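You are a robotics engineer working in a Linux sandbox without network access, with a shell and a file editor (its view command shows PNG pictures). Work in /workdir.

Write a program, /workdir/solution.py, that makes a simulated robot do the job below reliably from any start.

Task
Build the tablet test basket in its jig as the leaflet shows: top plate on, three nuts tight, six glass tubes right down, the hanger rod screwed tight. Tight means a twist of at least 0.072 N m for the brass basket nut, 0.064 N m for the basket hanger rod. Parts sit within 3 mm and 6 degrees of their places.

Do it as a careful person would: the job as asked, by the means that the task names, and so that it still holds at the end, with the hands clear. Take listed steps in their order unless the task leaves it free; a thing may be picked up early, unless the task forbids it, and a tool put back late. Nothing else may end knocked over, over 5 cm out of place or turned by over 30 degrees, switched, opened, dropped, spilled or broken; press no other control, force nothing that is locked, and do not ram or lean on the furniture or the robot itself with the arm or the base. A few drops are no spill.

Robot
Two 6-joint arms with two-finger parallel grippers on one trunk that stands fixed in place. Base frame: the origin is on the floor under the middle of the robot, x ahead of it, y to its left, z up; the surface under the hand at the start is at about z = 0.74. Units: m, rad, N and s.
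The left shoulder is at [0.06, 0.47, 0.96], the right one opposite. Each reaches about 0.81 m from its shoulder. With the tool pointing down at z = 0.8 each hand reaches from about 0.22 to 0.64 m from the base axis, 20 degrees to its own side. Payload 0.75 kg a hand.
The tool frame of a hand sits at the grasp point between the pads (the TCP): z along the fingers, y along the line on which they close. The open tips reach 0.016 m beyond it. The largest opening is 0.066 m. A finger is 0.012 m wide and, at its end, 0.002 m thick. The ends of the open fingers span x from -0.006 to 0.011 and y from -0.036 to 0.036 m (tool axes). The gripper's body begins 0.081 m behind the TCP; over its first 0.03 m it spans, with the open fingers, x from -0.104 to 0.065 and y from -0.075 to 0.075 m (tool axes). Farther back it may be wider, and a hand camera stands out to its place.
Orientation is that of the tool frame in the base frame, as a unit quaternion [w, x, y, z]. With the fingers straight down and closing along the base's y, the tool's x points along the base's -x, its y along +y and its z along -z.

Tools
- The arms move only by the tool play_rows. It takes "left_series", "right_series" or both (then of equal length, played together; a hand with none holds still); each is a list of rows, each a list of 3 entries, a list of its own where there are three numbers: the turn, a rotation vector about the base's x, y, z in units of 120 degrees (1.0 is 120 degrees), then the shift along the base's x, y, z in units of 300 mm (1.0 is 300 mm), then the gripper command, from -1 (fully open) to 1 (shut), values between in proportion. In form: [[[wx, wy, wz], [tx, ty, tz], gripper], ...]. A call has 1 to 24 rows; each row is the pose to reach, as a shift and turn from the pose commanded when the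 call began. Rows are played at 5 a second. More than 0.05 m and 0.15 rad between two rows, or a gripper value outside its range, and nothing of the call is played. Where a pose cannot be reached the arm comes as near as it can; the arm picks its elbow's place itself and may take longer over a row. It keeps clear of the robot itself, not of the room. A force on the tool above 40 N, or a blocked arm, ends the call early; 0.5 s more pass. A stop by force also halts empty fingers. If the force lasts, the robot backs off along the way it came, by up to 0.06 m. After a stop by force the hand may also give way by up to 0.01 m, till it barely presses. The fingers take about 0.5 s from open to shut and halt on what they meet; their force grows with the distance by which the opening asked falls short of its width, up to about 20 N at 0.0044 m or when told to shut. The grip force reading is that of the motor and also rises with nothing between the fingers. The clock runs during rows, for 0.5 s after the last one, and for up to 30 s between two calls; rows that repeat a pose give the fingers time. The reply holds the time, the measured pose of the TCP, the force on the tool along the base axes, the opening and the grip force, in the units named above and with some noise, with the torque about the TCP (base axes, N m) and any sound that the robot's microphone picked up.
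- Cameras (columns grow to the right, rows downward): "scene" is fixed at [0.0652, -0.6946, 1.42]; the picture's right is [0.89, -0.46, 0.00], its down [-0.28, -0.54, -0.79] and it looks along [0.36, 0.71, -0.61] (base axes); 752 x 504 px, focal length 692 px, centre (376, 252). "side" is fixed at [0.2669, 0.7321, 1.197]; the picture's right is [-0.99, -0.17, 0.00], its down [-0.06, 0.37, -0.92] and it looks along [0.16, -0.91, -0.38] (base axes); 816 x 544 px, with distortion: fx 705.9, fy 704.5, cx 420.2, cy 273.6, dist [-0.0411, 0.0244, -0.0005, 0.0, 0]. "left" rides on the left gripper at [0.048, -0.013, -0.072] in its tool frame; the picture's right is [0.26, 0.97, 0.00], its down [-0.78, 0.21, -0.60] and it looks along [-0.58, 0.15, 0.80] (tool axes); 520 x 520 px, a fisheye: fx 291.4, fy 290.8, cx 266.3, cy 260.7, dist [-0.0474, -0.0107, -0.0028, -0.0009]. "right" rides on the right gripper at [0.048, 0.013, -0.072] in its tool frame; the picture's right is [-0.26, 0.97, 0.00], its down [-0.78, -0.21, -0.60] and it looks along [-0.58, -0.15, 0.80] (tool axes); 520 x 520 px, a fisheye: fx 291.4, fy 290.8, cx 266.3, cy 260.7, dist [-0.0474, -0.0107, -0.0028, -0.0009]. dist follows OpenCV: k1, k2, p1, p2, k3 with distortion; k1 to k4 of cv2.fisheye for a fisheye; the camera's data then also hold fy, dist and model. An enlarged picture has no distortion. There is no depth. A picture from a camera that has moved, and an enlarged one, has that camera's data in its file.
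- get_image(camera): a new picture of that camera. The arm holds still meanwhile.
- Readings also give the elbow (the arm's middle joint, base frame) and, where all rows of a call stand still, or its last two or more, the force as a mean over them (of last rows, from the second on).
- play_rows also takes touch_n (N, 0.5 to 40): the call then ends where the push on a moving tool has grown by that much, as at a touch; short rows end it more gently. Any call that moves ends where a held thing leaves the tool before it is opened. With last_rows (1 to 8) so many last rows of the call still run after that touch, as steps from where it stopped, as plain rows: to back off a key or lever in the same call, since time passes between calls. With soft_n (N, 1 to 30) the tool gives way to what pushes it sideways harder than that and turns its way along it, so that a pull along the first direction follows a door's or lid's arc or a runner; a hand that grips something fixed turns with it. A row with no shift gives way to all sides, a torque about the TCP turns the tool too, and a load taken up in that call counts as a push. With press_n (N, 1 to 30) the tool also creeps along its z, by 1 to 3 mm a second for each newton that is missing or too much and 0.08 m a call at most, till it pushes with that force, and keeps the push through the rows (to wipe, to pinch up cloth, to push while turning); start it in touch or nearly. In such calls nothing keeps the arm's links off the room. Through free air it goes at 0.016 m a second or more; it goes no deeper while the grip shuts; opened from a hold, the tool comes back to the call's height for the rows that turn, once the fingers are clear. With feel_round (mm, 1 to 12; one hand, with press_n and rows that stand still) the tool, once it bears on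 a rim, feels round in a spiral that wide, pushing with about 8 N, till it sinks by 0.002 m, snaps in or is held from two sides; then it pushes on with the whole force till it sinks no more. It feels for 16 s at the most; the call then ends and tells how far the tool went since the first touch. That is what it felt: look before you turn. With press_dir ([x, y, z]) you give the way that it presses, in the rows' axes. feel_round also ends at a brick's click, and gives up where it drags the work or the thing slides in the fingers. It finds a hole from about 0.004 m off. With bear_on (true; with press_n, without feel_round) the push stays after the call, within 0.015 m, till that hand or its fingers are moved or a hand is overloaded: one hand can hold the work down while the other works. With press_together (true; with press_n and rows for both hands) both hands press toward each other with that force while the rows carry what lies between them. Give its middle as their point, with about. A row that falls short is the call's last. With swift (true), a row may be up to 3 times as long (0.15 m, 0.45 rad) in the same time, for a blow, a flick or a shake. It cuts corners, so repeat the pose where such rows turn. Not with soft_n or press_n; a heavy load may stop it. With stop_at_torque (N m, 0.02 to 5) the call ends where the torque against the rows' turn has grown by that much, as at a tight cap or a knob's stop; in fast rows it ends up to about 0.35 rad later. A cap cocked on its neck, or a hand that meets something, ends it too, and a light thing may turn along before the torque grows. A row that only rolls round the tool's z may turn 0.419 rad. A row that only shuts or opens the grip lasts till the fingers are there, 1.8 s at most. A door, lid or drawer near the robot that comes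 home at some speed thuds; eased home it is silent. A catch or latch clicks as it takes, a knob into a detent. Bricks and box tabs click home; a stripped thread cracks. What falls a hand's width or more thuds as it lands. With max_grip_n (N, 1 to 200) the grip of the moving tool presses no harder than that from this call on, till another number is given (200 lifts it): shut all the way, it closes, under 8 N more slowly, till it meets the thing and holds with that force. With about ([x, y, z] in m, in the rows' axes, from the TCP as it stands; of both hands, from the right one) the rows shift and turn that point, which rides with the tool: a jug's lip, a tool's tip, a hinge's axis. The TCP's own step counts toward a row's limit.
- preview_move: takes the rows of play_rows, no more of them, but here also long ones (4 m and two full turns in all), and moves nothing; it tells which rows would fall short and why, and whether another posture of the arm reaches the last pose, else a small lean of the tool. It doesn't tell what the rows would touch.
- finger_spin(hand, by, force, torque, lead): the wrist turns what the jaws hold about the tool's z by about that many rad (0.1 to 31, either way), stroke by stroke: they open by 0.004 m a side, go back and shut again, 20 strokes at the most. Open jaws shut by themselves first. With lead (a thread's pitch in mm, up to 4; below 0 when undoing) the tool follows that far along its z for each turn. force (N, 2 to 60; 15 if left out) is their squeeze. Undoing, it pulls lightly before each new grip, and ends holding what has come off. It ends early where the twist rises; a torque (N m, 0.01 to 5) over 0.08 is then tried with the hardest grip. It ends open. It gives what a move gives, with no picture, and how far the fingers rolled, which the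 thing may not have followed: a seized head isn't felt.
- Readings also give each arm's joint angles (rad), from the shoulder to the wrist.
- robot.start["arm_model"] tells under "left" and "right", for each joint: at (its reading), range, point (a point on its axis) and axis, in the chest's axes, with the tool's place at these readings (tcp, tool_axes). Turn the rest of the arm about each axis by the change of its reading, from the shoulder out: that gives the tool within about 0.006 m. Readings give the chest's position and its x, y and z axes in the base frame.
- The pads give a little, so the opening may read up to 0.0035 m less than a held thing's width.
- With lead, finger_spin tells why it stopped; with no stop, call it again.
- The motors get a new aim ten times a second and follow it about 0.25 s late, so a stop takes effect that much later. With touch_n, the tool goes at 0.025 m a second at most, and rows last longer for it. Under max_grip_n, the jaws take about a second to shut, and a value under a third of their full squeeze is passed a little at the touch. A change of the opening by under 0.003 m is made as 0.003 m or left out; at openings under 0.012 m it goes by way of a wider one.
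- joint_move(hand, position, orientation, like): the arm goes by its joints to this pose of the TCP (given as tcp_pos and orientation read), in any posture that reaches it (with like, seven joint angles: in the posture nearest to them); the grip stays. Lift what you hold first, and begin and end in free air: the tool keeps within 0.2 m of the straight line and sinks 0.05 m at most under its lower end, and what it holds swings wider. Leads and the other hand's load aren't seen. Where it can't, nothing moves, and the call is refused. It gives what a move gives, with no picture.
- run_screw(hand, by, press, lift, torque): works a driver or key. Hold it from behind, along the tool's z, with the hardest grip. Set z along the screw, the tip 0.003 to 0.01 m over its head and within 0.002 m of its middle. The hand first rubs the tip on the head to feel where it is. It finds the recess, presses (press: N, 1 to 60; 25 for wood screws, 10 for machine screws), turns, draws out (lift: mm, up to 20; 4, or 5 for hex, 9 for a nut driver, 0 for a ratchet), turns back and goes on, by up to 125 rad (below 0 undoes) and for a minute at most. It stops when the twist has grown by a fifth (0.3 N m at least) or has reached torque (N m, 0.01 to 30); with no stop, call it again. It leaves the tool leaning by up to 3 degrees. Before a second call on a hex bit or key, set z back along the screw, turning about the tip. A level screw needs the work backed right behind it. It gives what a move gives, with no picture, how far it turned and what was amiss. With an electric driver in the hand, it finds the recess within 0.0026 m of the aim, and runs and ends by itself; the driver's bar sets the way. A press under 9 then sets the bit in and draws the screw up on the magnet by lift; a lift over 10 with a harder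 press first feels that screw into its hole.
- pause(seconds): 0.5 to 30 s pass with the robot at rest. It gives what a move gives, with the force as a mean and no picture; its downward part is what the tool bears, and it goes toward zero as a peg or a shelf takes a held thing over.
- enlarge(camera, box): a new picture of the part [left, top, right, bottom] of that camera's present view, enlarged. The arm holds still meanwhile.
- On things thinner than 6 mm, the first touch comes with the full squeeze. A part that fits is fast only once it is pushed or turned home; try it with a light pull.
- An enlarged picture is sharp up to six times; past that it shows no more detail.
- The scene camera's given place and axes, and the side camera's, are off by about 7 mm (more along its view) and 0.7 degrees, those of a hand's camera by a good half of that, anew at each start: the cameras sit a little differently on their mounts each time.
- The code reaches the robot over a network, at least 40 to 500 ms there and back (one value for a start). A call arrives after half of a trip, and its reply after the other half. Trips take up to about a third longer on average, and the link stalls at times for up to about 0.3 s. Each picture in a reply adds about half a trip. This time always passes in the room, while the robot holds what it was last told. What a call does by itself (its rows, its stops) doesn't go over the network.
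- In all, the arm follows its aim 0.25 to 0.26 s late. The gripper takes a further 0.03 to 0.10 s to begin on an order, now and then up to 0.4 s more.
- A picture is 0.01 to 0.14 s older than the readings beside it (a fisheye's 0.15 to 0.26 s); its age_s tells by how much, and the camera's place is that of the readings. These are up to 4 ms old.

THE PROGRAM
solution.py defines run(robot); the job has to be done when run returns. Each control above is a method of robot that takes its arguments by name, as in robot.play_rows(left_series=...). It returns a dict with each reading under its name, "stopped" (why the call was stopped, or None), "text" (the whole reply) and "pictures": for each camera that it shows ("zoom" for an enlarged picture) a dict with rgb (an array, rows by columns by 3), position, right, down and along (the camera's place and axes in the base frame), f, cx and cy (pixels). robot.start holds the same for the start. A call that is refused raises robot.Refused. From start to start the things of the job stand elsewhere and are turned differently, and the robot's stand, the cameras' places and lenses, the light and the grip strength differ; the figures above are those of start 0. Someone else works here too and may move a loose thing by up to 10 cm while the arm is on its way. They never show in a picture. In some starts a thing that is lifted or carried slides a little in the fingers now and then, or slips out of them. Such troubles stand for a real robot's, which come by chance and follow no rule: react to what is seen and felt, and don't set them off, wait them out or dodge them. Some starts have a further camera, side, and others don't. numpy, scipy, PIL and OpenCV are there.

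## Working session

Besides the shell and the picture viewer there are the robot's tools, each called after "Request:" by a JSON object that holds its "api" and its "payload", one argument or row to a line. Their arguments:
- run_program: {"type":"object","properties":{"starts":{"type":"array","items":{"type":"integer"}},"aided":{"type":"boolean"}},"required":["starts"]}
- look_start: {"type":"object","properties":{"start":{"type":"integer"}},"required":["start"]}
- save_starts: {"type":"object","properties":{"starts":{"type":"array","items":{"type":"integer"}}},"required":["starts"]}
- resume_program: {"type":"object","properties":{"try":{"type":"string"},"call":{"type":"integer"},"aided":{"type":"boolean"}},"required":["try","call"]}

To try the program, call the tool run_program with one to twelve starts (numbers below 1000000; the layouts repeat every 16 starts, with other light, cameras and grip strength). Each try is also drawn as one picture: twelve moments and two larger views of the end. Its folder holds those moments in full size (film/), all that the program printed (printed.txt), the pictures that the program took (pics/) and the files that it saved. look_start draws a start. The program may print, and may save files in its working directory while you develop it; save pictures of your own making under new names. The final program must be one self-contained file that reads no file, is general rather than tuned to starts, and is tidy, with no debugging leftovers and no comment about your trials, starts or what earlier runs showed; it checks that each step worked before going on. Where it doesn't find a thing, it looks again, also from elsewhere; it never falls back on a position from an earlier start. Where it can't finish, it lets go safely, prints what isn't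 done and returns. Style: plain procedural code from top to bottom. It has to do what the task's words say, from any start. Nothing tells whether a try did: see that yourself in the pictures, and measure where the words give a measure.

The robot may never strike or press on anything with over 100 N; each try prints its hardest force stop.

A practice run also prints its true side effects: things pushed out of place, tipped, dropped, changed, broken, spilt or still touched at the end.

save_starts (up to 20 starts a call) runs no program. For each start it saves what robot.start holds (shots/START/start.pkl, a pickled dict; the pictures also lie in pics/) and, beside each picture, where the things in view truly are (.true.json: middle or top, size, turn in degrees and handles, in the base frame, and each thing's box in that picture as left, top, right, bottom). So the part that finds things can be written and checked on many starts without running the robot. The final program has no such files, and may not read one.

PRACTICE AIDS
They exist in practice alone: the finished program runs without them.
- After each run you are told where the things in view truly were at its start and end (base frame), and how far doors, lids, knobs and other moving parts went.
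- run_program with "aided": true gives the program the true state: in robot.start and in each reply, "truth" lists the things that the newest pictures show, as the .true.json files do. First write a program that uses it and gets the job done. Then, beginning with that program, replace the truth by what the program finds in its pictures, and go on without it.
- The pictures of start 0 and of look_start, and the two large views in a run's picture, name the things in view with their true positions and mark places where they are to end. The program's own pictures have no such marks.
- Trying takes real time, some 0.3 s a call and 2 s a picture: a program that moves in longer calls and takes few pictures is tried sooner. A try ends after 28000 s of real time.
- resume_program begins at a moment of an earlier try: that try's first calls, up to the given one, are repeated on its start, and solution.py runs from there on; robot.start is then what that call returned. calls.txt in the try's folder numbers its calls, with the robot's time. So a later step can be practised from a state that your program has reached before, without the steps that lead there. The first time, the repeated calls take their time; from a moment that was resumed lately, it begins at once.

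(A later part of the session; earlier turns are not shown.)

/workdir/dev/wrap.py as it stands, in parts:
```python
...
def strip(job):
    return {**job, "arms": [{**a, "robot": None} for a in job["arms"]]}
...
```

Request:
{"api": "run_program", "payload": {
  "starts": [80,81,82,84,87,88,89,90,92,93,94,95]
}}

```text
start 80: the program ran to its end; ended at 1793 s after 911 calls; force stops 0; side effects: none; picture: runs/031_start80/film.png
truly, at the start (base frame, m): basket top plate middle [0.372, 0.1, 0.752], turned -99.0 degrees; glass basket tube middle [0.297, -0.075, 0.779], turned -32.0 degrees; glass basket tube middle [0.328, -0.172, 0.779], turned 83.0 degrees; glass basket tube middle [0.548, -0.341, 0.779], turned 119.0 degrees; glass basket tube middle [0.419, -0.103, 0.779], turned -3.0 degrees; glass basket tube middle [0.566, -0.235, 0.752], turned -91.0 degrees; glass basket tube middle [0.482, -0.277, 0.787], turned -90.0 degrees; brass basket nut middle [0.605, 0.152, 0.746], turned 25.0 degrees; brass basket nut middle [0.59, 0.212, 0.746], turned 140.0 degrees; brass basket nut middle [0.586, 0.076, 0.746], turned 34.0 degrees; basket hanger rod middle [0.544, 0.142, 0.79], turned 98.0 degrees; tube draining board middle [0.452, -0.225, 0.751], turned -90.0 degrees; basket frame middle [0.492, -0.02, 0.788], turned -90.0 degrees; white hose plug middle [0.342, 0.477, 0.747], turned -180.0 degrees; blue hose plug middle [0.38, 0.473, 0.747], turned -180.0 degrees; yellow hose plug middle [0.304, 0.451, 0.747], turned -180.0 degrees
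truly, at the end (base frame, m): basket top plate middle [0.492, -0.02, 0.83], turned -91.0 degrees; glass basket tube middle [0.516, -0.035, 0.798], turned -12.0 degrees; glass basket tube middle [0.491, -0.049, 0.798], turned 62.0 degrees; glass basket tube middle [0.492, 0.009, 0.798], turned -161.0 degrees; glass basket tube middle [0.517, -0.006, 0.798], turned -24.0 degrees; glass basket tube middle [0.467, -0.006, 0.798], turned 149.0 degrees; glass basket tube middle [0.467, -0.034, 0.798], turned -31.0 degrees; brass basket nut middle [0.471, -0.055, 0.831], turned 9.0 degrees; brass basket nut middle [0.533, -0.02, 0.831], turned 93.0 degrees; brass basket nut middle [0.472, 0.016, 0.831], turned -15.0 degrees; basket hanger rod middle [0.492, -0.02, 0.882], turned 89.0 degrees; yellow hose plug middle [0.304, 0.451, 0.747], turned -180.0 degrees; white hose plug middle [0.342, 0.477, 0.747], turned -180.0 degrees; blue hose plug middle [0.38, 0.473, 0.747], turned -180.0 degrees; red hose plug middle [0.418, 0.455, 0.747], turned -180.0 degrees; tube draining board middle [0.452, -0.225, 0.751], turned -90.0 degrees
The basket is built.

start 81: the program ran to its end; ended at 1286 s after 648 calls; force stops 0; side effects: none; picture: runs/031_start81/film.png
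truly, at the start (base frame, m): basket top plate middle [0.34, 0.335, 0.752], turned -119.0 degrees; glass basket tube middle [0.389, 0.038, 0.761], turned 162.0 degrees; glass basket tube middle [0.379, -0.08, 0.787], turned -104.0 degrees; glass basket tube middle [0.288, -0.067, 0.779], turned 163.0 degrees; glass basket tube middle [0.345, 0.108, 0.779], turned -164.0 degrees; glass basket tube middle [0.421, -0.081, 0.787], turned -32.0 degrees; glass basket tube middle [0.425, -0.145, 0.787], turned -104.0 degrees; brass basket nut middle [0.369, 0.505, 0.746], turned 93.0 degrees; brass basket nut middle [0.43, 0.333, 0.746], turned 9.0 degrees; brass basket nut middle [0.448, 0.298, 0.746], turned 77.0 degrees; basket hanger rod middle [0.571, 0.336, 0.79], turned 124.0 degrees; basket frame middle [0.442, 0.13, 0.788], turned -90.0 degrees; tube draining board middle [0.408, -0.087, 0.751], turned -104.0 degrees; hanger stand middle [0.571, 0.336, 0.753], turned -56.0 degrees; basket leaflet middle [0.698, 0.03, 0.873], turned -97.0 degrees; red hose plug middle [0.368, 0.605, 0.747], turned 180.0 degrees
truly, at the end (base frame, m): basket top plate middle [0.442, 0.129, 0.83], turned -91.0 degrees; glass basket tube middle [0.417, 0.116, 0.798], turned 179.0 degrees; glass basket tube middle [0.467, 0.144, 0.798], turned -123.0 degrees; glass basket tube middle [0.442, 0.159, 0.798], turned -178.0 degrees; glass basket tube middle [0.467, 0.115, 0.798], turned -105.0 degrees; glass basket tube middle [0.417, 0.145, 0.798], turned 58.0 degrees; glass basket tube middle [0.442, 0.101, 0.798], turned 16.0 degrees; brass basket nut middle [0.421, 0.095, 0.831], turned -1.0 degrees; brass basket nut middle [0.483, 0.129, 0.831], turned -31.0 degrees; brass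 basket nut middle [0.422, 0.166, 0.831], turned 7.0 degrees; basket hanger rod middle [0.442, 0.129, 0.882], turned 94.0 degrees; yellow hose plug middle [0.254, 0.601, 0.747], turned 180.0 degrees; red hose plug middle [0.368, 0.605, 0.747], turned 180.0 degrees; blue hose plug middle [0.33, 0.623, 0.747], turned 180.0 degrees; white hose plug middle [0.292, 0.627, 0.747], turned 180.0 degrees; hanger stand middle [0.571, 0.335, 0.753], turned -56.0 degrees
The basket is built.

start 82: the program ran to its end; ended at 1302 s after 648 calls; force stops 0; side effects: none; picture: runs/031_start82/film.png
truly, at the start (base frame, m): basket top plate middle [0.341, 0.294, 0.752], turned -59.0 degrees; glass basket tube middle [0.301, 0.018, 0.779], turned 159.0 degrees; glass basket tube middle [0.33, -0.101, 0.787], turned -90.0 degrees; glass basket tube middle [0.288, -0.218, 0.752], turned 90.0 degrees; glass basket tube middle [0.343, 0.069, 0.779], turned -59.0 degrees; glass basket tube middle [0.39, -0.102, 0.787], turned -90.0 degrees; glass basket tube middle [0.468, -0.138, 0.779], turned -24.0 degrees; brass basket nut middle [0.395, 0.44, 0.746], turned -48.0 degrees; brass basket nut middle [0.44, 0.251, 0.746], turned 72.0 degrees; brass basket nut middle [0.539, 0.201, 0.746], turned 54.0 degrees; basket hanger rod middle [0.532, 0.306, 0.79], turned 70.0 degrees; tube draining board middle [0.36, -0.102, 0.751], turned -90.0 degrees; basket frame middle [0.442, 0.13, 0.788], turned -90.0 degrees; hanger stand middle [0.532, 0.306, 0.753], turned -110.0 degrees; red hose plug middle [0.368, 0.605, 0.747], turned -180.0 degrees; blue hose plug middle [0.33, 0.623, 0.747], turned -180.0 degrees
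truly, at the end (base frame, m): basket top plate middle [0.441, 0.13, 0.83], turned -90.0 degrees; glass basket tube middle [0.466, 0.116, 0.798], turned -132.0 degrees; glass basket tube middle [0.441, 0.158, 0.798], turned -60.0 degrees; glass basket tube middle [0.417, 0.116, 0.798], turned 102.0 degrees; glass basket tube middle [0.466, 0.144, 0.798], turned -69.0 degrees; glass basket tube middle [0.417, 0.144, 0.798], turned 10.0 degrees; glass basket tube middle [0.442, 0.101, 0.798], turned -63.0 degrees; brass basket nut middle [0.421, 0.094, 0.831], turned -124.0 degrees; brass basket nut middle [0.483, 0.13, 0.831], turned 4.0 degrees; brass basket nut middle [0.421, 0.165, 0.831], turned 109.0 degrees; basket hanger rod middle [0.441, 0.13, 0.882], turned 51.0 degrees; yellow hose plug middle [0.254, 0.601, 0.747], turned -180.0 degrees; red hose plug middle [0.368, 0.605, 0.747], turned -180.0 degrees; blue hose plug middle [0.33, 0.623, 0.747], turned -180.0 degrees; white hose plug middle [0.292, 0.627, 0.747], turned -180.0 degrees; hanger stand middle [0.532, 0.306, 0.753], turned -110.0 degrees
The basket is built.

start 84: the program ran to its end; ended at 1136 s after 660 calls; force stops 0; side effects: none; picture: runs/031_start84/film.png
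truly, at the start (base frame, m): basket top plate middle [0.363, 0.247, 0.752], turned -103.0 degrees; glass basket tube middle [0.269, 0.062, 0.779], turned -41.0 degrees; glass basket tube middle [0.332, -0.126, 0.787], turned -106.0 degrees; glass basket tube middle [0.297, -0.173, 0.787], turned 42.0 degrees; glass basket tube middle [0.491, -0.007, 0.779], turned -133.0 degrees; glass basket tube middle [0.467, -0.152, 0.752], turned 74.0 degrees; glass basket tube middle [0.376, -0.192, 0.787], turned -106.0 degrees; brass basket nut middle [0.479, 0.348, 0.746], turned 77.0 degrees; brass basket nut middle [0.571, 0.321, 0.746], turned -50.0 degrees; brass basket nut middle [0.494, 0.187, 0.746], turned -110.0 degrees; basket hanger rod middle [0.49, 0.241, 0.79], turned 88.0 degrees; tube draining board middle [0.361, -0.134, 0.751], turned -106.0 degrees; basket frame middle [0.442, 0.08, 0.788], turned -90.0 degrees; hanger stand middle [0.49, 0.241, 0.753], turned -92.0 degrees; basket leaflet middle [0.673, -0.023, 0.873], turned -97.0 degrees
truly, at the end (base frame, m): basket top plate middle [0.442, 0.08, 0.83], turned -91.0 degrees; glass basket tube middle [0.442, 0.109, 0.798], turned 8.0 degrees; glass basket tube middle [0.418, 0.066, 0.798], turned -60.0 degrees; glass basket tube middle [0.442, 0.051, 0.798], turned 111.0 degrees; glass basket tube middle [0.418, 0.094, 0.798], turned -147.0 degrees; glass basket tube middle [0.467, 0.094, 0.798], turned -139.0 degrees; glass basket tube middle [0.467, 0.066, 0.798], turned -17.0 degrees; brass basket nut middle [0.483, 0.08, 0.831], turned 27.0 degrees; brass basket nut middle [0.422, 0.044, 0.831], turned -116.0 degrees; brass basket nut middle [0.422, 0.115, 0.831], turned 43.0 degrees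; basket hanger rod middle [0.442, 0.08, 0.882], turned 68.0 degrees; yellow hose plug middle [0.254, 0.551, 0.747], turned 180.0 degrees; red hose plug middle [0.368, 0.555, 0.747], turned 180.0 degrees; blue hose plug middle [0.33, 0.573, 0.747], turned 180.0 degrees; white hose plug middle [0.292, 0.577, 0.747], turned 180.0 degrees; hanger stand middle [0.49, 0.241, 0.753], turned -92.0 degrees
The basket is built.

start 87: the program ran to its end; ended at 1317 s after 746 calls; force stops 0; side effects: none; picture: runs/031_start87/film.png
truly, at the start (base frame, m): basket top plate middle [0.363, 0.112, 0.752], turned 109.0 degrees; glass basket tube middle [0.322, -0.201, 0.787], turned 144.0 degrees; glass basket tube middle [0.307, -0.261, 0.787], turned -64.0 degrees; glass basket tube middle [0.362, -0.391, 0.779], turned 68.0 degrees; glass basket tube middle [0.535, -0.16, 0.779], turned 20.0 degrees; glass basket tube middle [0.361, -0.234, 0.787], turned -64.0 degrees; glass basket tube middle [0.384, -0.281, 0.787], turned -64.0 degrees; brass basket nut middle [0.485, 0.27, 0.746], turned 73.0 degrees; brass basket nut middle [0.495, 0.197, 0.746], turned -80.0 degrees; brass basket nut middle [0.479, 0.068, 0.746], turned 105.0 degrees; basket hanger rod middle [0.565, -0.021, 0.79], turned 96.0 degrees; basket frame middle [0.442, -0.07, 0.788], turned -90.0 degrees; tube draining board middle [0.334, -0.248, 0.751], turned -64.0 degrees; hanger stand middle [0.565, -0.021, 0.753], turned -84.0 degrees; red hose plug middle [0.368, 0.405, 0.747], turned 180.0 degrees; basket leaflet middle [0.71, 0.015, 0.873], turned -90.0 degrees
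truly, at the end (base frame, m): basket top plate middle [0.442, -0.07, 0.83], turned 150.0 degrees; glass basket tube middle [0.417, -0.084, 0.798], turned 174.0 degrees; glass basket tube middle [0.442, -0.042, 0.798], turned 17.0 degrees; glass basket tube middle [0.466, -0.084, 0.798], turned 108.0 degrees; glass basket tube middle [0.417, -0.056, 0.798], turned 10.0 degrees; glass basket tube middle [0.442, -0.099, 0.798], turned -98.0 degrees; glass basket tube middle [0.467, -0.056, 0.798], turned -104.0 degrees; brass basket nut middle [0.421, -0.105, 0.831], turned -1.0 degrees; brass basket nut middle [0.483, -0.07, 0.831], turned -148.0 degrees; brass basket nut middle [0.422, -0.034, 0.831], turned 32.0 degrees; basket hanger rod middle [0.442, -0.07, 0.882], turned 83.0 degrees; white hose plug middle [0.292, 0.427, 0.747], turned 180.0 degrees; blue hose plug middle [0.33, 0.423, 0.747], turned 180.0 degrees; yellow hose plug middle [0.254, 0.401, 0.747], turned 180.0 degrees; red hose plug middle [0.368, 0.405, 0.747], turned 180.0 degrees; tube draining board middle [0.334, -0.248, 0.751], turned -64.0 degrees
The basket is built.

start 88: the program ran to its end; ended at 1277 s after 776 calls; force stops 0; side effects: none; picture: runs/031_start88/film.png
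truly, at the start (base frame, m): basket top plate middle [0.276, 0.274, 0.752], turned 0.0 degrees; glass basket tube middle [0.331, -0.065, 0.787], turned -99.0 degrees; glass basket tube middle [0.323, -0.116, 0.787], turned -99.0 degrees; glass basket tube middle [0.315, -0.167, 0.787], turned -99.0 degrees; glass basket tube middle [0.438, 0.001, 0.779], turned -137.0 degrees; glass basket tube middle [0.4, -0.135, 0.787], turned 91.0 degrees; glass basket tube middle [0.465, -0.191, 0.779], turned 155.0 degrees; brass basket nut middle [0.452, 0.276, 0.746], turned -127.0 degrees; brass basket nut middle [0.489, 0.143, 0.746], turned 39.0 degrees; brass basket nut middle [0.427, 0.183, 0.746], turned 71.0 degrees; basket hanger rod middle [0.549, 0.257, 0.79], turned 71.0 degrees; tube draining board middle [0.353, -0.121, 0.751], turned -99.0 degrees; basket frame middle [0.392, 0.08, 0.788], turned -90.0 degrees; hanger stand middle [0.549, 0.257, 0.753], turned -109.0 degrees; basket leaflet middle [0.64, -0.015, 0.873], turned -83.0 degrees
truly, at the end (base frame, m): basket top plate middle [0.392, 0.08, 0.83], turned -90.0 degrees; glass basket tube middle [0.417, 0.066, 0.798], turned -29.0 degrees; glass basket tube middle [0.416, 0.095, 0.798], turned -108.0 degrees; glass basket tube middle [0.392, 0.051, 0.798], turned -118.0 degrees; glass basket tube middle [0.392, 0.109, 0.798], turned -126.0 degrees; glass basket tube middle [0.367, 0.094, 0.798], turned 82.0 degrees; glass basket tube middle [0.367, 0.066, 0.798], turned -175.0 degrees; brass basket nut middle [0.372, 0.044, 0.831], turned 178.0 degrees; brass basket nut middle [0.433, 0.08, 0.831], turned 114.0 degrees; brass basket nut middle [0.371, 0.115, 0.831], turned 97.0 degrees; basket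 hanger rod middle [0.392, 0.08, 0.882], turned 41.0 degrees; red hose plug middle [0.318, 0.555, 0.747], turned 180.0 degrees; blue hose plug middle [0.28, 0.573, 0.747], turned 180.0 degrees; yellow hose plug middle [0.204, 0.551, 0.747], turned 180.0 degrees; white hose plug middle [0.242, 0.577, 0.747], turned 180.0 degrees; hanger stand middle [0.549, 0.257, 0.753], turned -109.0 degrees
The basket is built.

start 89: the program ran to its end; ended at 1607 s after 713 calls; force stops 0; side effects: none; picture: runs/031_start89/film.png
truly, at the start (base frame, m): basket top plate middle [0.351, 0.133, 0.752], turned -136.0 degrees; glass basket tube middle [0.493, -0.178, 0.787], turned -1.0 degrees; glass basket tube middle [0.476, -0.216, 0.787], turned -93.0 degrees; glass basket tube middle [0.371, -0.205, 0.779], turned 48.0 degrees; glass basket tube middle [0.485, -0.113, 0.757], turned 87.0 degrees; glass basket tube middle [0.555, -0.227, 0.787], turned 144.0 degrees; glass basket tube middle [0.533, -0.271, 0.787], turned -93.0 degrees; brass basket nut middle [0.479, 0.331, 0.746], turned 111.0 degrees; brass basket nut middle [0.61, 0.14, 0.746], turned 87.0 degrees; brass basket nut middle [0.592, 0.095, 0.746], turned -17.0 degrees; basket hanger rod middle [0.589, 0.244, 0.79], turned 83.0 degrees; tube draining board middle [0.506, -0.217, 0.751], turned -93.0 degrees; basket frame middle [0.492, 0.03, 0.788], turned -90.0 degrees; hanger stand middle [0.589, 0.244, 0.753], turned -97.0 degrees
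truly, at the end (base frame, m): basket top plate middle [0.493, 0.031, 0.83], turned -90.0 degrees; glass basket tube middle [0.492, 0.003, 0.798], turned -1.0 degrees; glass basket tube middle [0.492, 0.059, 0.798], turned -31.0 degrees; glass basket tube middle [0.517, 0.045, 0.798], turned 47.0 degrees; glass basket tube middle [0.468, 0.016, 0.798], turned -78.0 degrees; glass basket tube middle [0.467, 0.045, 0.798], turned 156.0 degrees; glass basket tube middle [0.517, 0.017, 0.798], turned -32.0 degrees; brass basket nut middle [0.533, 0.031, 0.831], turned 68.0 degrees; brass basket nut middle [0.471, -0.005, 0.831], turned 19.0 degrees; brass basket nut middle [0.471, 0.066, 0.831], turned -19.0 degrees; basket hanger rod middle [0.493, 0.031, 0.882], turned 53.0 degrees; yellow hose plug middle [0.304, 0.501, 0.747], turned -180.0 degrees; white hose plug middle [0.342, 0.527, 0.747], turned -180.0 degrees; blue hose plug middle [0.38, 0.523, 0.747], turned -180.0 degrees; red hose plug middle [0.418, 0.505, 0.747], turned -180.0 degrees; tube draining board middle [0.506, -0.217, 0.751], turned -93.0 degrees
The basket is built.

start 90: the program ran to its end; ended at 1214 s after 659 calls; force stops 0; side effects: none; picture: runs/031_start90/film.png
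truly, at the start (base frame, m): basket top plate middle [0.38, 0.348, 0.752], turned 85.0 degrees; glass basket tube middle [0.299, 0.038, 0.779], turned 110.0 degrees; glass basket tube middle [0.436, -0.062, 0.787], turned -85.0 degrees; glass basket tube middle [0.447, -0.204, 0.779], turned -131.0 degrees; glass basket tube middle [0.531, 0.076, 0.753], turned -180.0 degrees; glass basket tube middle [0.496, -0.057, 0.787], turned -85.0 degrees; glass basket tube middle [0.46, -0.139, 0.787], turned 19.0 degrees; brass basket nut middle [0.508, 0.458, 0.746], turned -59.0 degrees; brass basket nut middle [0.437, 0.251, 0.746], turned 58.0 degrees; brass basket nut middle [0.544, 0.226, 0.746], turned -59.0 degrees; basket hanger rod middle [0.525, 0.335, 0.79], turned 94.0 degrees; hanger stand middle [0.525, 0.335, 0.753], turned -86.0 degrees; basket frame middle [0.442, 0.13, 0.788], turned -90.0 degrees; tube draining board middle [0.466, -0.059, 0.751], turned -85.0 degrees; basket leaflet middle [0.689, 0.254, 0.873], turned -93.0 degrees; red hose plug middle [0.368, 0.605, 0.747], turned 180.0 degrees
truly, at the end (base frame, m): basket top plate middle [0.442, 0.13, 0.83], turned 29.0 degrees; glass basket tube middle [0.441, 0.101, 0.798], turned 39.0 degrees; glass basket tube middle [0.417, 0.116, 0.798], turned -74.0 degrees; glass basket tube middle [0.466, 0.115, 0.798], turned -42.0 degrees; glass basket tube middle [0.467, 0.144, 0.798], turned 146.0 degrees; glass basket tube middle [0.417, 0.145, 0.798], turned -124.0 degrees; glass basket tube middle [0.442, 0.158, 0.798], turned 98.0 degrees; brass basket nut middle [0.483, 0.129, 0.831], turned -136.0 degrees; brass basket nut middle [0.421, 0.095, 0.831], turned 30.0 degrees; brass basket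 nut middle [0.422, 0.166, 0.831], turned -92.0 degrees; basket hanger rod middle [0.442, 0.129, 0.882], turned 73.0 degrees; yellow hose plug middle [0.254, 0.601, 0.747], turned 180.0 degrees; red hose plug middle [0.368, 0.605, 0.747], turned 180.0 degrees; blue hose plug middle [0.33, 0.623, 0.747], turned 180.0 degrees; white hose plug middle [0.292, 0.627, 0.747], turned 180.0 degrees; hanger stand middle [0.526, 0.335, 0.753], turned -86.0 degrees
The basket is built.

start 92: the program ran to its end; ended at 1277 s after 664 calls; force stops 0; side effects: none; picture: runs/031_start92/film.png
truly, at the start (base frame, m): basket top plate middle [0.339, 0.189, 0.752], turned -161.0 degrees; glass basket tube middle [0.35, -0.099, 0.787], turned -92.0 degrees; glass basket tube middle [0.349, -0.151, 0.787], turned -92.0 degrees; glass basket tube middle [0.374, -0.279, 0.779], turned 136.0 degrees; glass basket tube middle [0.496, -0.076, 0.779], turned 42.0 degrees; glass basket tube middle [0.409, -0.153, 0.787], turned -92.0 degrees; glass basket tube middle [0.512, -0.216, 0.779], turned -56.0 degrees; brass basket nut middle [0.349, 0.315, 0.746], turned 60.0 degrees; brass basket nut middle [0.563, 0.14, 0.746], turned -20.0 degrees; brass basket nut middle [0.551, 0.076, 0.746], turned -131.0 degrees; basket hanger rod middle [0.579, 0.205, 0.79], turned 100.0 degrees; tube draining board middle [0.379, -0.152, 0.751], turned -92.0 degrees; basket frame middle [0.442, 0.03, 0.788], turned -90.0 degrees; hanger stand middle [0.579, 0.205, 0.753], turned -80.0 degrees; basket leaflet middle [0.711, -0.057, 0.873], turned -89.0 degrees; yellow hose plug middle [0.254, 0.501, 0.747], turned 180.0 degrees
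truly, at the end (base frame, m): basket top plate middle [0.442, 0.03, 0.83], turned 151.0 degrees; glass basket tube middle [0.468, 0.016, 0.798], turned -32.0 degrees; glass basket tube middle [0.467, 0.045, 0.798], turned -102.0 degrees; glass basket tube middle [0.443, 0.002, 0.798], turned 139.0 degrees; glass basket tube middle [0.418, 0.016, 0.798], turned 72.0 degrees; glass basket tube middle [0.418, 0.044, 0.798], turned -83.0 degrees; glass basket tube middle [0.442, 0.059, 0.798], turned -5.0 degrees; brass basket nut middle [0.483, 0.03, 0.831], turned 12.0 degrees; brass basket nut middle [0.422, 0.066, 0.831], turned -152.0 degrees; brass basket nut middle [0.422, -0.005, 0.831], turned -134.0 degrees; basket hanger rod middle [0.442, 0.03, 0.882], turned 66.0 degrees; yellow hose plug middle [0.254, 0.501, 0.747], turned 180.0 degrees; blue hose plug middle [0.33, 0.523, 0.747], turned 180.0 degrees; red hose plug middle [0.368, 0.505, 0.747], turned 180.0 degrees; white hose plug middle [0.292, 0.527, 0.747], turned 180.0 degrees; tube draining board middle [0.379, -0.152, 0.751], turned -92.0 degrees
The basket is built.

start 93: the program ran to its end; ended at 1363 s after 691 calls; force stops 0; side effects: none; picture: runs/031_start93/film.png
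truly, at the start (base frame, m): basket top plate middle [0.358, 0.072, 0.752], turned -173.0 degrees; glass basket tube middle [0.307, -0.029, 0.779], turned 26.0 degrees; glass basket tube middle [0.348, -0.1, 0.779], turned -154.0 degrees; glass basket tube middle [0.595, -0.328, 0.787], turned 58.0 degrees; glass basket tube middle [0.567, -0.122, 0.779], turned 103.0 degrees; glass basket tube middle [0.583, -0.257, 0.787], turned -37.0 degrees; glass basket tube middle [0.63, -0.295, 0.787], turned -65.0 degrees; brass basket nut middle [0.491, 0.299, 0.746], turned 138.0 degrees; brass basket nut middle [0.393, 0.177, 0.746], turned -98.0 degrees; brass basket nut middle [0.444, 0.097, 0.746], turned 168.0 degrees; basket hanger rod middle [0.582, 0.147, 0.79], turned 69.0 degrees; hanger stand middle [0.582, 0.147, 0.753], turned -111.0 degrees; basket frame middle [0.492, -0.02, 0.788], turned -90.0 degrees; tube draining board middle [0.581, -0.261, 0.751], turned -65.0 degrees; red hose plug middle [0.418, 0.455, 0.747], turned -180.0 degrees; yellow hose plug middle [0.304, 0.451, 0.747], turned -180.0 degrees
truly, at the end (base frame, m): basket top plate middle [0.492, -0.02, 0.83], turned 149.0 degrees; glass basket tube middle [0.516, -0.034, 0.798], turned 45.0 degrees; glass basket tube middle [0.517, -0.006, 0.798], turned -166.0 degrees; glass basket tube middle [0.467, -0.034, 0.798], turned 116.0 degrees; glass basket tube middle [0.468, -0.005, 0.798], turned 142.0 degrees; glass basket tube middle [0.491, -0.048, 0.798], turned -29.0 degrees; glass basket tube middle [0.492, 0.009, 0.798], turned 4.0 degrees; brass basket nut middle [0.472, 0.016, 0.831], turned 75.0 degrees; brass basket nut middle [0.471, -0.055, 0.831], turned -79.0 degrees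; brass basket nut middle [0.533, -0.02, 0.831], turned 117.0 degrees; basket hanger rod middle [0.492, -0.02, 0.882], turned 48.0 degrees; yellow hose plug middle [0.304, 0.451, 0.747], turned -180.0 degrees; white hose plug middle [0.342, 0.477, 0.747], turned -180.0 degrees; blue hose plug middle [0.38, 0.473, 0.747], turned -180.0 degrees; red hose plug middle [0.418, 0.455, 0.747], turned -180.0 degrees; tube draining board middle [0.581, -0.261, 0.751], turned -65.0 degrees
The basket is built.

start 94: the program ran to its end; ended at 1711 s after 774 calls; force stops 0; side effects: none; picture: runs/031_start94/film.png
truly, at the start (base frame, m): basket top plate middle [0.357, 0.27, 0.752], turned -138.0 degrees; glass basket tube middle [0.341, -0.115, 0.787], turned -60.0 degrees; glass basket tube middle [0.388, -0.158, 0.787], turned 49.0 degrees; glass basket tube middle [0.325, -0.243, 0.752], turned -60.0 degrees; glass basket tube middle [0.537, -0.037, 0.779], turned 119.0 degrees; glass basket tube middle [0.439, -0.112, 0.787], turned 94.0 degrees; glass basket tube middle [0.645, -0.167, 0.779], turned 26.0 degrees; brass basket nut middle [0.483, 0.392, 0.746], turned -32.0 degrees; brass basket nut middle [0.465, 0.235, 0.746], turned -81.0 degrees; brass basket nut middle [0.398, 0.146, 0.746], turned -75.0 degrees; basket hanger rod middle [0.57, 0.29, 0.79], turned 103.0 degrees; tube draining board middle [0.393, -0.145, 0.751], turned -60.0 degrees; hanger stand middle [0.57, 0.29, 0.753], turned -77.0 degrees; basket frame middle [0.492, 0.08, 0.788], turned -90.0 degrees; basket leaflet middle [0.741, 0.118, 0.873], turned -91.0 degrees; red hose plug middle [0.418, 0.555, 0.747], turned -180.0 degrees
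truly, at the end (base frame, m): basket top plate middle [0.492, 0.081, 0.83], turned 150.0 degrees; glass basket tube middle [0.517, 0.067, 0.798], turned 8.0 degrees; glass basket tube middle [0.467, 0.095, 0.798], turned 47.0 degrees; glass basket tube middle [0.468, 0.067, 0.798], turned 118.0 degrees; glass basket tube middle [0.492, 0.053, 0.798], turned 110.0 degrees; glass basket tube middle [0.517, 0.095, 0.798], turned 83.0 degrees; glass basket tube middle [0.492, 0.109, 0.798], turned 115.0 degrees; brass basket nut middle [0.533, 0.081, 0.831], turned -91.0 degrees; brass basket nut middle [0.472, 0.116, 0.831], turned -112.0 degrees; brass basket nut middle [0.472, 0.045, 0.831], turned -116.0 degrees; basket hanger rod middle [0.492, 0.081, 0.882], turned 83.0 degrees; yellow hose plug middle [0.304, 0.551, 0.747], turned -180.0 degrees; white hose plug middle [0.342, 0.577, 0.747], turned -180.0 degrees; blue hose plug middle [0.38, 0.573, 0.747], turned -180.0 degrees; red hose plug middle [0.418, 0.555, 0.747], turned -180.0 degrees; tube draining board middle [0.393, -0.145, 0.751], turned -60.0 degrees
The basket is built.

start 95: the program ran to its end; ended at 1032 s after 608 calls; force stops 0; side effects: none; picture: runs/031_start95/film.png
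truly, at the start (base frame, m): basket top plate middle [0.31, 0.312, 0.752], turned -151.0 degrees; glass basket tube middle [0.337, 0.004, 0.779], turned -84.0 degrees; glass basket tube middle [0.371, -0.167, 0.787], turned -77.0 degrees; glass basket tube middle [0.293, -0.227, 0.779], turned 138.0 degrees; glass basket tube middle [0.434, -0.042, 0.779], turned -179.0 degrees; glass basket tube middle [0.43, -0.154, 0.787], turned -77.0 degrees; glass basket tube middle [0.441, -0.205, 0.787], turned -77.0 degrees; brass basket nut middle [0.432, 0.399, 0.746], turned -43.0 degrees; brass basket nut middle [0.425, 0.207, 0.746], turned 90.0 degrees; brass basket nut middle [0.334, 0.11, 0.746], turned -59.0 degrees; basket hanger rod middle [0.558, 0.292, 0.79], turned 78.0 degrees; tube draining board middle [0.401, -0.161, 0.751], turned -77.0 degrees; basket frame middle [0.442, 0.08, 0.788], turned -90.0 degrees; basket leaflet middle [0.655, -0.028, 0.873], turned -81.0 degrees; hanger stand middle [0.558, 0.292, 0.753], turned -102.0 degrees
truly, at the end (base frame, m): basket top plate middle [0.443, 0.08, 0.83], turned 150.0 degrees; glass basket tube middle [0.467, 0.065, 0.798], turned -14.0 degrees; glass basket tube middle [0.418, 0.094, 0.798], turned -77.0 degrees; glass basket tube middle [0.417, 0.066, 0.798], turned 149.0 degrees; glass basket tube middle [0.467, 0.094, 0.798], turned 152.0 degrees; glass basket tube middle [0.443, 0.109, 0.798], turned -39.0 degrees; glass basket tube middle [0.442, 0.051, 0.798], turned -87.0 degrees; brass basket nut middle [0.483, 0.08, 0.831], turned -101.0 degrees; brass basket nut middle [0.422, 0.115, 0.831], turned 60.0 degrees; brass basket nut middle [0.422, 0.044, 0.831], turned -92.0 degrees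; basket hanger rod middle [0.443, 0.08, 0.882], turned 20.0 degrees; yellow hose plug middle [0.254, 0.551, 0.747], turned 180.0 degrees; red hose plug middle [0.368, 0.555, 0.747], turned 180.0 degrees; blue hose plug middle [0.33, 0.573, 0.747], turned 180.0 degrees; white hose plug middle [0.292, 0.577, 0.747], turned 180.0 degrees; hanger stand middle [0.558, 0.293, 0.753], turned -102.0 degrees
The basket is built.
```

```bash
cd /workdir; cmp solution.py runs/031_start80/solution.py && echo same; ls runs/031_start94 runs/031_start94/film; ls runs/031_start94/pics | wc -l; ls runs/031_start94/pics | head -8; for d in runs/031_*; do python3 - $d <<'EOF'
import sys,itertools
L=[l.split() for l in open(sys.argv[1]+'/calls.txt') if l.strip()]
n=[l[3] for l in L]
jm=[(l[0],l[1]) for l in L if l[3]=='joint_move']
# groups of joint moves
g=[]
for a,t in jm:
    if g and int(a)-g[-1][-1][0]<8: g[-1].append((int(a),float(t)))
    else: g.append([(int(a),float(t))])
print(sys.argv[1][-2:], 'enl',n.count('enlarge'),'jm',[(x[0][0],round(x[0][1]),len(x)) for x in g], set(' '.join(l[4:]) for l in L))
EOF
done
```

```text
same
runs/031_start94:
calls.txt
film
film.png
pics
printed.txt
solution.py

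runs/031_start94/film:
00_0s.png
01_49s.png
02_86s.png
03_140s.png
04_240s.png
05_396s.png
06_553s.png
07_771s.png
08_954s.png
09_1180s.png
10_1399s.png
11_1711s.png
398
000_left.json
000_left.png
000_right.json
000_right.png
000_scene.json
000_scene.png
000_side.json
000_side.png
80 enl 232 jm [(1, 2, 2), (240, 456, 3), (401, 792, 2), (553, 1080, 2), (899, 1775, 3)] {''}
81 enl 155 jm [(1, 2, 2), (207, 370, 2), (272, 523, 2), (336, 671, 2), (637, 1261, 2)] {''}
82 enl 155 jm [(1, 2, 2), (209, 378, 3), (270, 522, 3), (335, 681, 3), (636, 1280, 3)] {''}
84 enl 158 jm [(1, 2, 2), (210, 313, 3), (275, 443, 3), (342, 580, 3), (648, 1116, 3)] {''}
87 enl 160 jm [(1, 2, 2), (216, 349, 2), (288, 528, 2), (352, 678, 3), (734, 1296, 3)] {''}
88 enl 224 jm [(1, 2, 2), (226, 286, 1), (376, 536, 3), (438, 672, 3), (505, 815, 3), (764, 1258, 3)] {''}
89 enl 158 jm [(1, 2, 2), (230, 453, 2), (307, 699, 2), (369, 853, 2), (701, 1586, 3)] {''}
90 enl 159 jm [(1, 1, 2), (234, 388, 2), (296, 524, 2), (358, 659, 2), (648, 1191, 2)] {''}
92 enl 152 jm [(1, 2, 2), (222, 387, 2), (295, 562, 2), (356, 702, 2), (652, 1257, 3)] {''}
93 enl 154 jm [(1, 2, 2), (234, 410, 3), (312, 615, 2), (374, 757, 3), (679, 1344, 3)] {''}
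94 enl 195 jm [(1, 2, 2), (303, 606, 2), (374, 807, 3), (436, 956, 3), (762, 1688, 3)] {''}
95 enl 152 jm [(1, 2, 2), (206, 299, 2), (269, 433, 2), (332, 565, 2), (596, 1013, 3)] {''}
```

View /workdir/runs/031_start94/film.png

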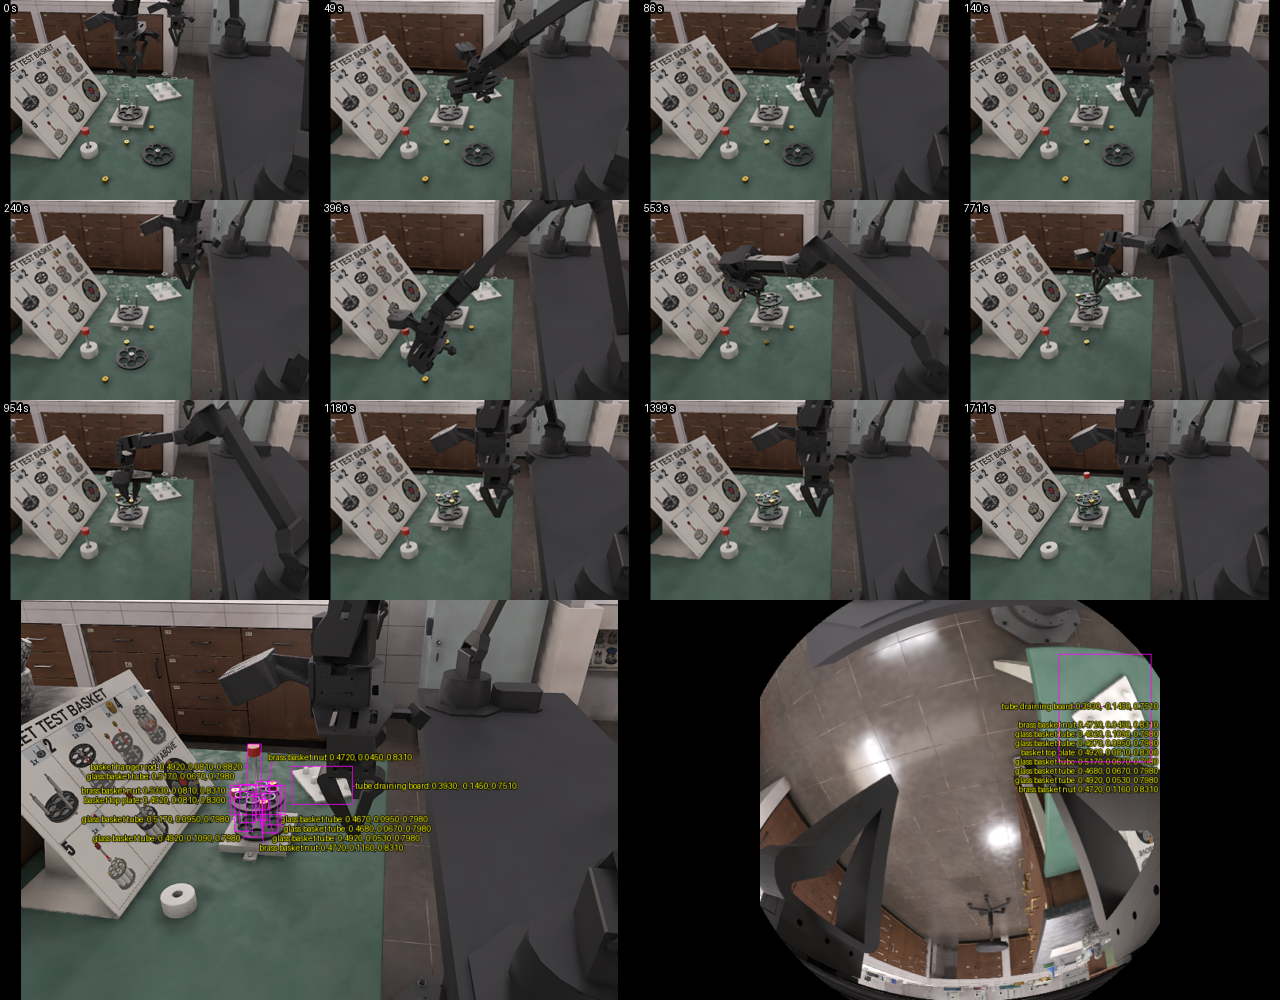

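View /workdir/runs/031_start88/film.png

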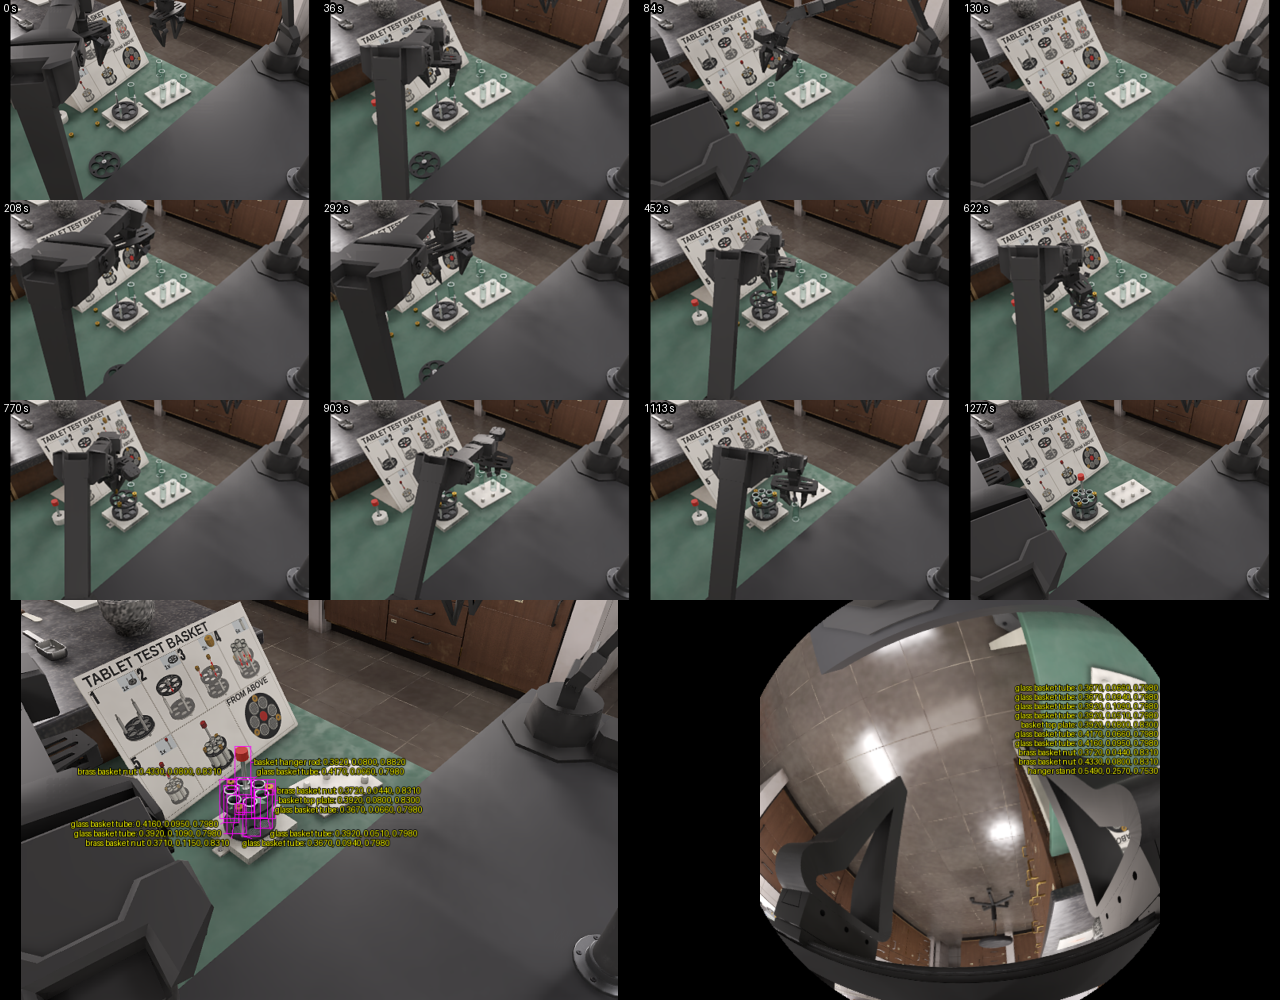

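```bash
cd /workdir; for s in 80 88 94 87; do python3 - runs/031_start$s <<'EOF'
import sys
L=[l.split() for l in open(sys.argv[1]+'/calls.txt') if l.strip()]
c={'play_rows':'p','enlarge':'E','pause':'.','joint_move':'J'}
s=''.join(c.get(l[3],'?') for l in L)
print(sys.argv[1])
for i in range(0,len(s),150): print('%4d %5.0fs'%(i+1,float(L[i][1])),s[i:i+150])
EOF
done; sed -n '205,240p' runs/031_start88/calls.txt | tr '\n' ';'; ls runs/031_start88/pics | sed -n '150,175p' | tr '\n' ' '
```

```text
runs/031_start80
   1     2s JJpp.Ep.Ep.EEEp.Ep.Ep.Ep.Ep.Ep.Eppp.Ep.Ep.EEEp.Ep.Ep.Ep.Ep.Ep.Ep.EEp.EEp.EEp.EEp.EEp.EEp.EEp.EEp.EEpp.EEp.EEp.EEp.EEp.EEp.EEp.EEp.EEp.EEpp.Epppp.Ep.Ep
 151   204s ppppp.Epp.Epppp.Ep.EEpppp.EEpp.EEpp.EEpppppppppppppppppppppppppppppppppppppppppppppppppppJppJppJpp.EEpp.Eppppppp.EEp.EEp.EEp.EEp.EEp.EEp.EEp.EEp.EEpp.
 301   548s EEp.EEp.EEp.EEp.EEp.EEp.EEp.EEp.EEppp.Epppp.Ep.EEppp.EEpp.EEpp.EEpppppppppppppppppppppppppppppppppppJppJpppp.EEp.Eppppppp.EEp.EEp.EEp.EEp.EEp.EEp.EEp.
 451   863s EEp.EEpp.EEp.EEp.EEp.EEp.EEp.EEp.EEp.EEp.EEpp.Epppp.Ep.EEppppp.EEpp.EEpp.EEpppppppppppppppppppppppppppJppJpppp.EEpp.Epppp.Ep.EEpppppppppppppp.EEpp.Epp
 601  1175s pp.Ep.EEppppppppppppppppp.EEp.Epppp.Ep.EEpppppppppp.EEp.Eppppp.Ep.Epppppp.Epppp.Ep.EEppppppppppppppp.EEppp.Epppp.Ep.Epppppp.Eppppp.Ep.EEpppppppppppppp
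 751  1418s ppp.EEpp.Epppp.Ep.Epppppp.Epppp.Epp.Eppppppp.Epppp.Ep.EEpppppppppppppp.EEppp.Epppppp.Ep.EEpppp.EEpp.EEpp.EEpppppppppppppppppppppppppppppppppppppppppJp
 901  1779s pJppJpp.EEp
runs/031_start88
   1     2s JJpp.Ep.Ep.EEEp.Ep.Ep.Ep.Ep.Ep.Eppp.Ep.Ep.EEEp.Ep.Ep.Ep.Ep.Ep.Ep.EEp.EEp.EEp.EEp.EEp.EEp.EEp.EEp.EEpp.EEp.EEp.EEp.EEp.EEp.EEp.EEp.EEp.EEp.Eppp.EEp.EEp
 151   196s .EEp.EEp.EEp.EEp.EEp.EEp.EEpp.EEp.EEp.EEp.EEp.EEp.EEp.EEp.EEp.EEpp.Epppp.EpJppp.EEp.EEp.EEp.EEp.EEp.EEp.EEp.EEp.EEpp.EEp.EEp.EEp.EEp.EEp.EEp.EEp.EEp.E
 301   366s Epp.Eppppp.Epp.Eppppp.Eppp.Epppp.Ep.EEppp.EEpp.EEpp.EEpppppppppppppppppppppJppJppJpp.EEpp.Epppp.Ep.EEpp.EEpp.EEpp.EEpppppppppppppppppppppJppJppJpp.EEp
 451   696s pp.Epppp.Epp.EEppppp.EEpp.EEpp.EEpppppppppppppppppppppJppJppJpp.EEpp.Epppp.Ep.EEpppppppppppppppp.EEp.Epppp.Ep.EEpppppppppppppp.EEpp.Epppppp.Ep.EEppppp
 601   969s ppppp.EEpp.Epppp.Ep.EEppppppppppppp.EEpp.Epppp.Ep.EEppppppppppp.EEpp.Eppppp.Ep.Epppppp.Eppppp.Ep.EEppppppppppppp.EEpp.Epppp.Ep.EEppp.EEpp.EEpp.EEppppp
 751  1206s pppppppppppppJppJppJpp.EEp
runs/031_start94
   1     2s JJpp.Ep.Ep.EEEp.Ep.Ep.Ep.Ep.Ep.Eppp.Ep.Ep.EEEp.Ep.Ep.Ep.Ep.Ep.Ep.EEp.EEp.EEp.EEp.EEp.EEp.EEp.EEp.EEpp.EEp.EEp.EEp.EEp.EEp.EEp.EEp.EEp.EEp.Eppp.EEp.EEp
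 151   247s .EEp.EEp.EEp.EEp.EEp.EEp.EEpp.EEp.EEp.EEp.EEp.EEp.EEp.EEp.EEp.EEpp.Eppppp.Ep.Epppppp.Epp.Epppp.Ep.EEpppp.EEpp.EEpp.EEppppppppppppppppppppppppppppppppp
 301   602s ppJppJpppp.EEpp.Epppp.Ep.EEpp.EEpp.EEpp.EEpppppppppppppppppppppppppppppppJppJppJpp.EEpp.Epppp.Ep.EEpp.EEpp.EEpp.EEpppppppppppppppppppppJppJppJpp.EEpp.
 451   990s Eppppp.Epp.EEppppppppppppp.EEpp.Eppppp.Ep.EEpppppppppp.EEpp.Epppp.Ep.EEppppppppppp.EEppp.Eppppp.Ep.Epppppp.Epppp.Ep.EEppppppppppp.EEpp.Eppppp.Ep.Epppp
 601  1285s pp.Epppp.Ep.EEppppppppppppp.EEppp.Eppppp.Ep.Epppppp.Epppp.Epp.Epppppp.Epppp.Ep.EEpppppppppppp.EEpp.Epppp.Ep.EEpppp.EEpp.EEpp.EEppppppppppppppppppppppp
 751  1644s pppppppppppJppJppJpp.EEp
runs/031_start87
   1     2s JJpp.Ep.Ep.EEEEEp.EEp.Ep.Ep.Ep.Ep.Ep.Eppp.Ep.Ep.EEEp.Ep.Ep.Ep.Ep.Ep.Ep.EEp.EEp.EEp.EEp.EEp.EEp.EEp.EEp.EEpp.EEp.EEp.EEp.EEp.EEp.EEp.EEp.EEp.EEpp.Epppp
 151   200s .Ep.Epppppp.Epp.Eppppp.Ep.EEppp.EEpp.EEpp.EEpppppppppppppppppppppJppJpppp.EEppp.Eppppp.Ep.EEppppp.EEpp.EEpp.EEpppppppppppppppppppppppppppJppJpppp.EEpp
 301   555s .Eppppp.Ep.EEpppp.EEpp.EEpp.EEpppppppppppppppppppppJppJppJpp.EEp.Epppp.Epp.EEppppppppppp.EEpp.Epppp.Ep.EEppppppppppppppppppp.EEpppppppppppppppppppp.EE
 451   835s pppppppppppppppppppppp.EEpppppppppppppppppppppppppppppp.EEpppppppppppppppppppppppp.EEpppppppppppppppppppppppppppppp.EEp.Eppppp.Ep.EEppppppppppppppp.EE
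 601  1051s pp.Epppp.Ep.EEppppppppppp.EEpp.Epppp.Epp.EEpppppppppp.EEp.Epppppp.Ep.EEppppppppp.EEpp.Epppp.Ep.EEpp.EEpp.EEpp.EEpppppppppppppppppppppJppJppJpp.EEp
205 251.8 s enlarge;206 252.0 s enlarge;207 255.0 s play_rows;208 256.1 s pause;209 256.3 s enlarge;210 256.6 s enlarge;211 258.9 s play_rows;212 260.1 s pause;213 260.2 s enlarge;214 260.5 s enlarge;215 268.6 s play_rows;216 272.3 s play_rows;217 273.4 s pause;218 273.6 s enlarge;219 275.4 s play_rows;220 277.3 s play_rows;221 278.6 s play_rows;222 280.8 s play_rows;223 281.9 s pause;224 282.1 s enlarge;225 285.0 s play_rows;226 285.8 s joint_move;227 287.5 s play_rows;228 289.4 s play_rows;229 292.0 s play_rows;230 293.2 s pause;231 293.3 s enlarge;232 293.6 s enlarge;233 296.1 s play_rows;234 297.3 s pause;235 297.4 s enlarge;236 297.7 s enlarge;237 301.0 s play_rows;238 302.2 s pause;239 302.3 s enlarge;240 302.6 s enlarge;193_zoom.png 196_zoom.json 196_zoom.png 197_zoom.json 197_zoom.png 200_zoom.json 200_zoom.png 201_zoom.json 201_zoom.png 205_zoom.json 205_zoom.png 206_zoom.json 206_zoom.png 210_zoom.json 210_zoom.png 211_zoom.json 211_zoom.png 215_zoom.json 215_zoom.png 216_zoom.json 216_zoom.png 219_zoom.json 219_zoom.png 220_zoom.json 220_zoom.png 223_zoom.json 
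```

```bash
cd /workdir; ls runs/031_start88/pics/*.png | xargs -n1 basename | sed -n '100,118p' | tr '\n' ' '; echo; ls runs/031_start87/pics/*.png | xargs -n1 basename | sed -n '105,140p' | tr '\n' ' '; echo; grep -n enlarge runs/031_start87/calls.txt | awk '$1+0>370 && $1+0<600' | awk '{printf "%s(%s) ", $1, $2}'; ls runs/031_start88/film runs/031_start87/film
```

```text
250_zoom.png 257_zoom.png 265_zoom.png 266_zoom.png 269_zoom.png 270_zoom.png 273_zoom.png 274_zoom.png 277_zoom.png 278_zoom.png 282_zoom.png 283_zoom.png 286_zoom.png 287_zoom.png 290_zoom.png 291_zoom.png 294_zoom.png 295_zoom.png 299_zoom.png 
411_zoom.png 412_zoom.png 415_zoom.png 421_zoom.png 426_zoom.png 427_zoom.png 440_zoom.png 441_zoom.png 445_zoom.png 452_zoom.png 455_zoom.png 456_zoom.png 477_zoom.png 478_zoom.png 501_zoom.png 502_zoom.png 527_zoom.png 528_zoom.png 561_zoom.png 562_zoom.png 589_zoom.png 590_zoom.png 623_zoom.png 624_zoom.png 627_zoom.png 634_zoom.png 637_zoom.png 638_zoom.png 656_zoom.png 657_zoom.png 661_zoom.png 667_zoom.png 670_zoom.png 671_zoom.png 684_zoom.png 685_zoom.png 
372:372(716.6) 376:376(724.8) 377:377(725.0) 390:390(744.1) 391:391(744.3) 395:395(756.5) 401:401(765.1) 404:404(770.3) 405:405(770.6) 426:426(799.3) 427:427(799.6) 449:449(832.3) 450:450(832.6) 474:474(868.5) 475:475(868.8) 507:507(915.8) 508:508(916.0) 534:534(953.6) 535:535(953.9) 567:567(999.2) 568:568(999.5) 571:571(1006.9) 578:578(1016.8) 581:581(1022.4) 582:582(1022.7) 599:599(1047.0) runs/031_start87/film:
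00_0s.png
01_35s.png
02_85s.png
03_129s.png
04_206s.png
05_294s.png
06_462s.png
07_645s.png
08_803s.png
09_940s.png
10_1157s.png
11_1317s.png

runs/031_start88/film:
00_0s.png
01_36s.png
02_84s.png
03_130s.png
04_208s.png
05_292s.png
06_452s.png
07_622s.png
08_770s.png
09_903s.png
10_1113s.png
11_1277s.png
```

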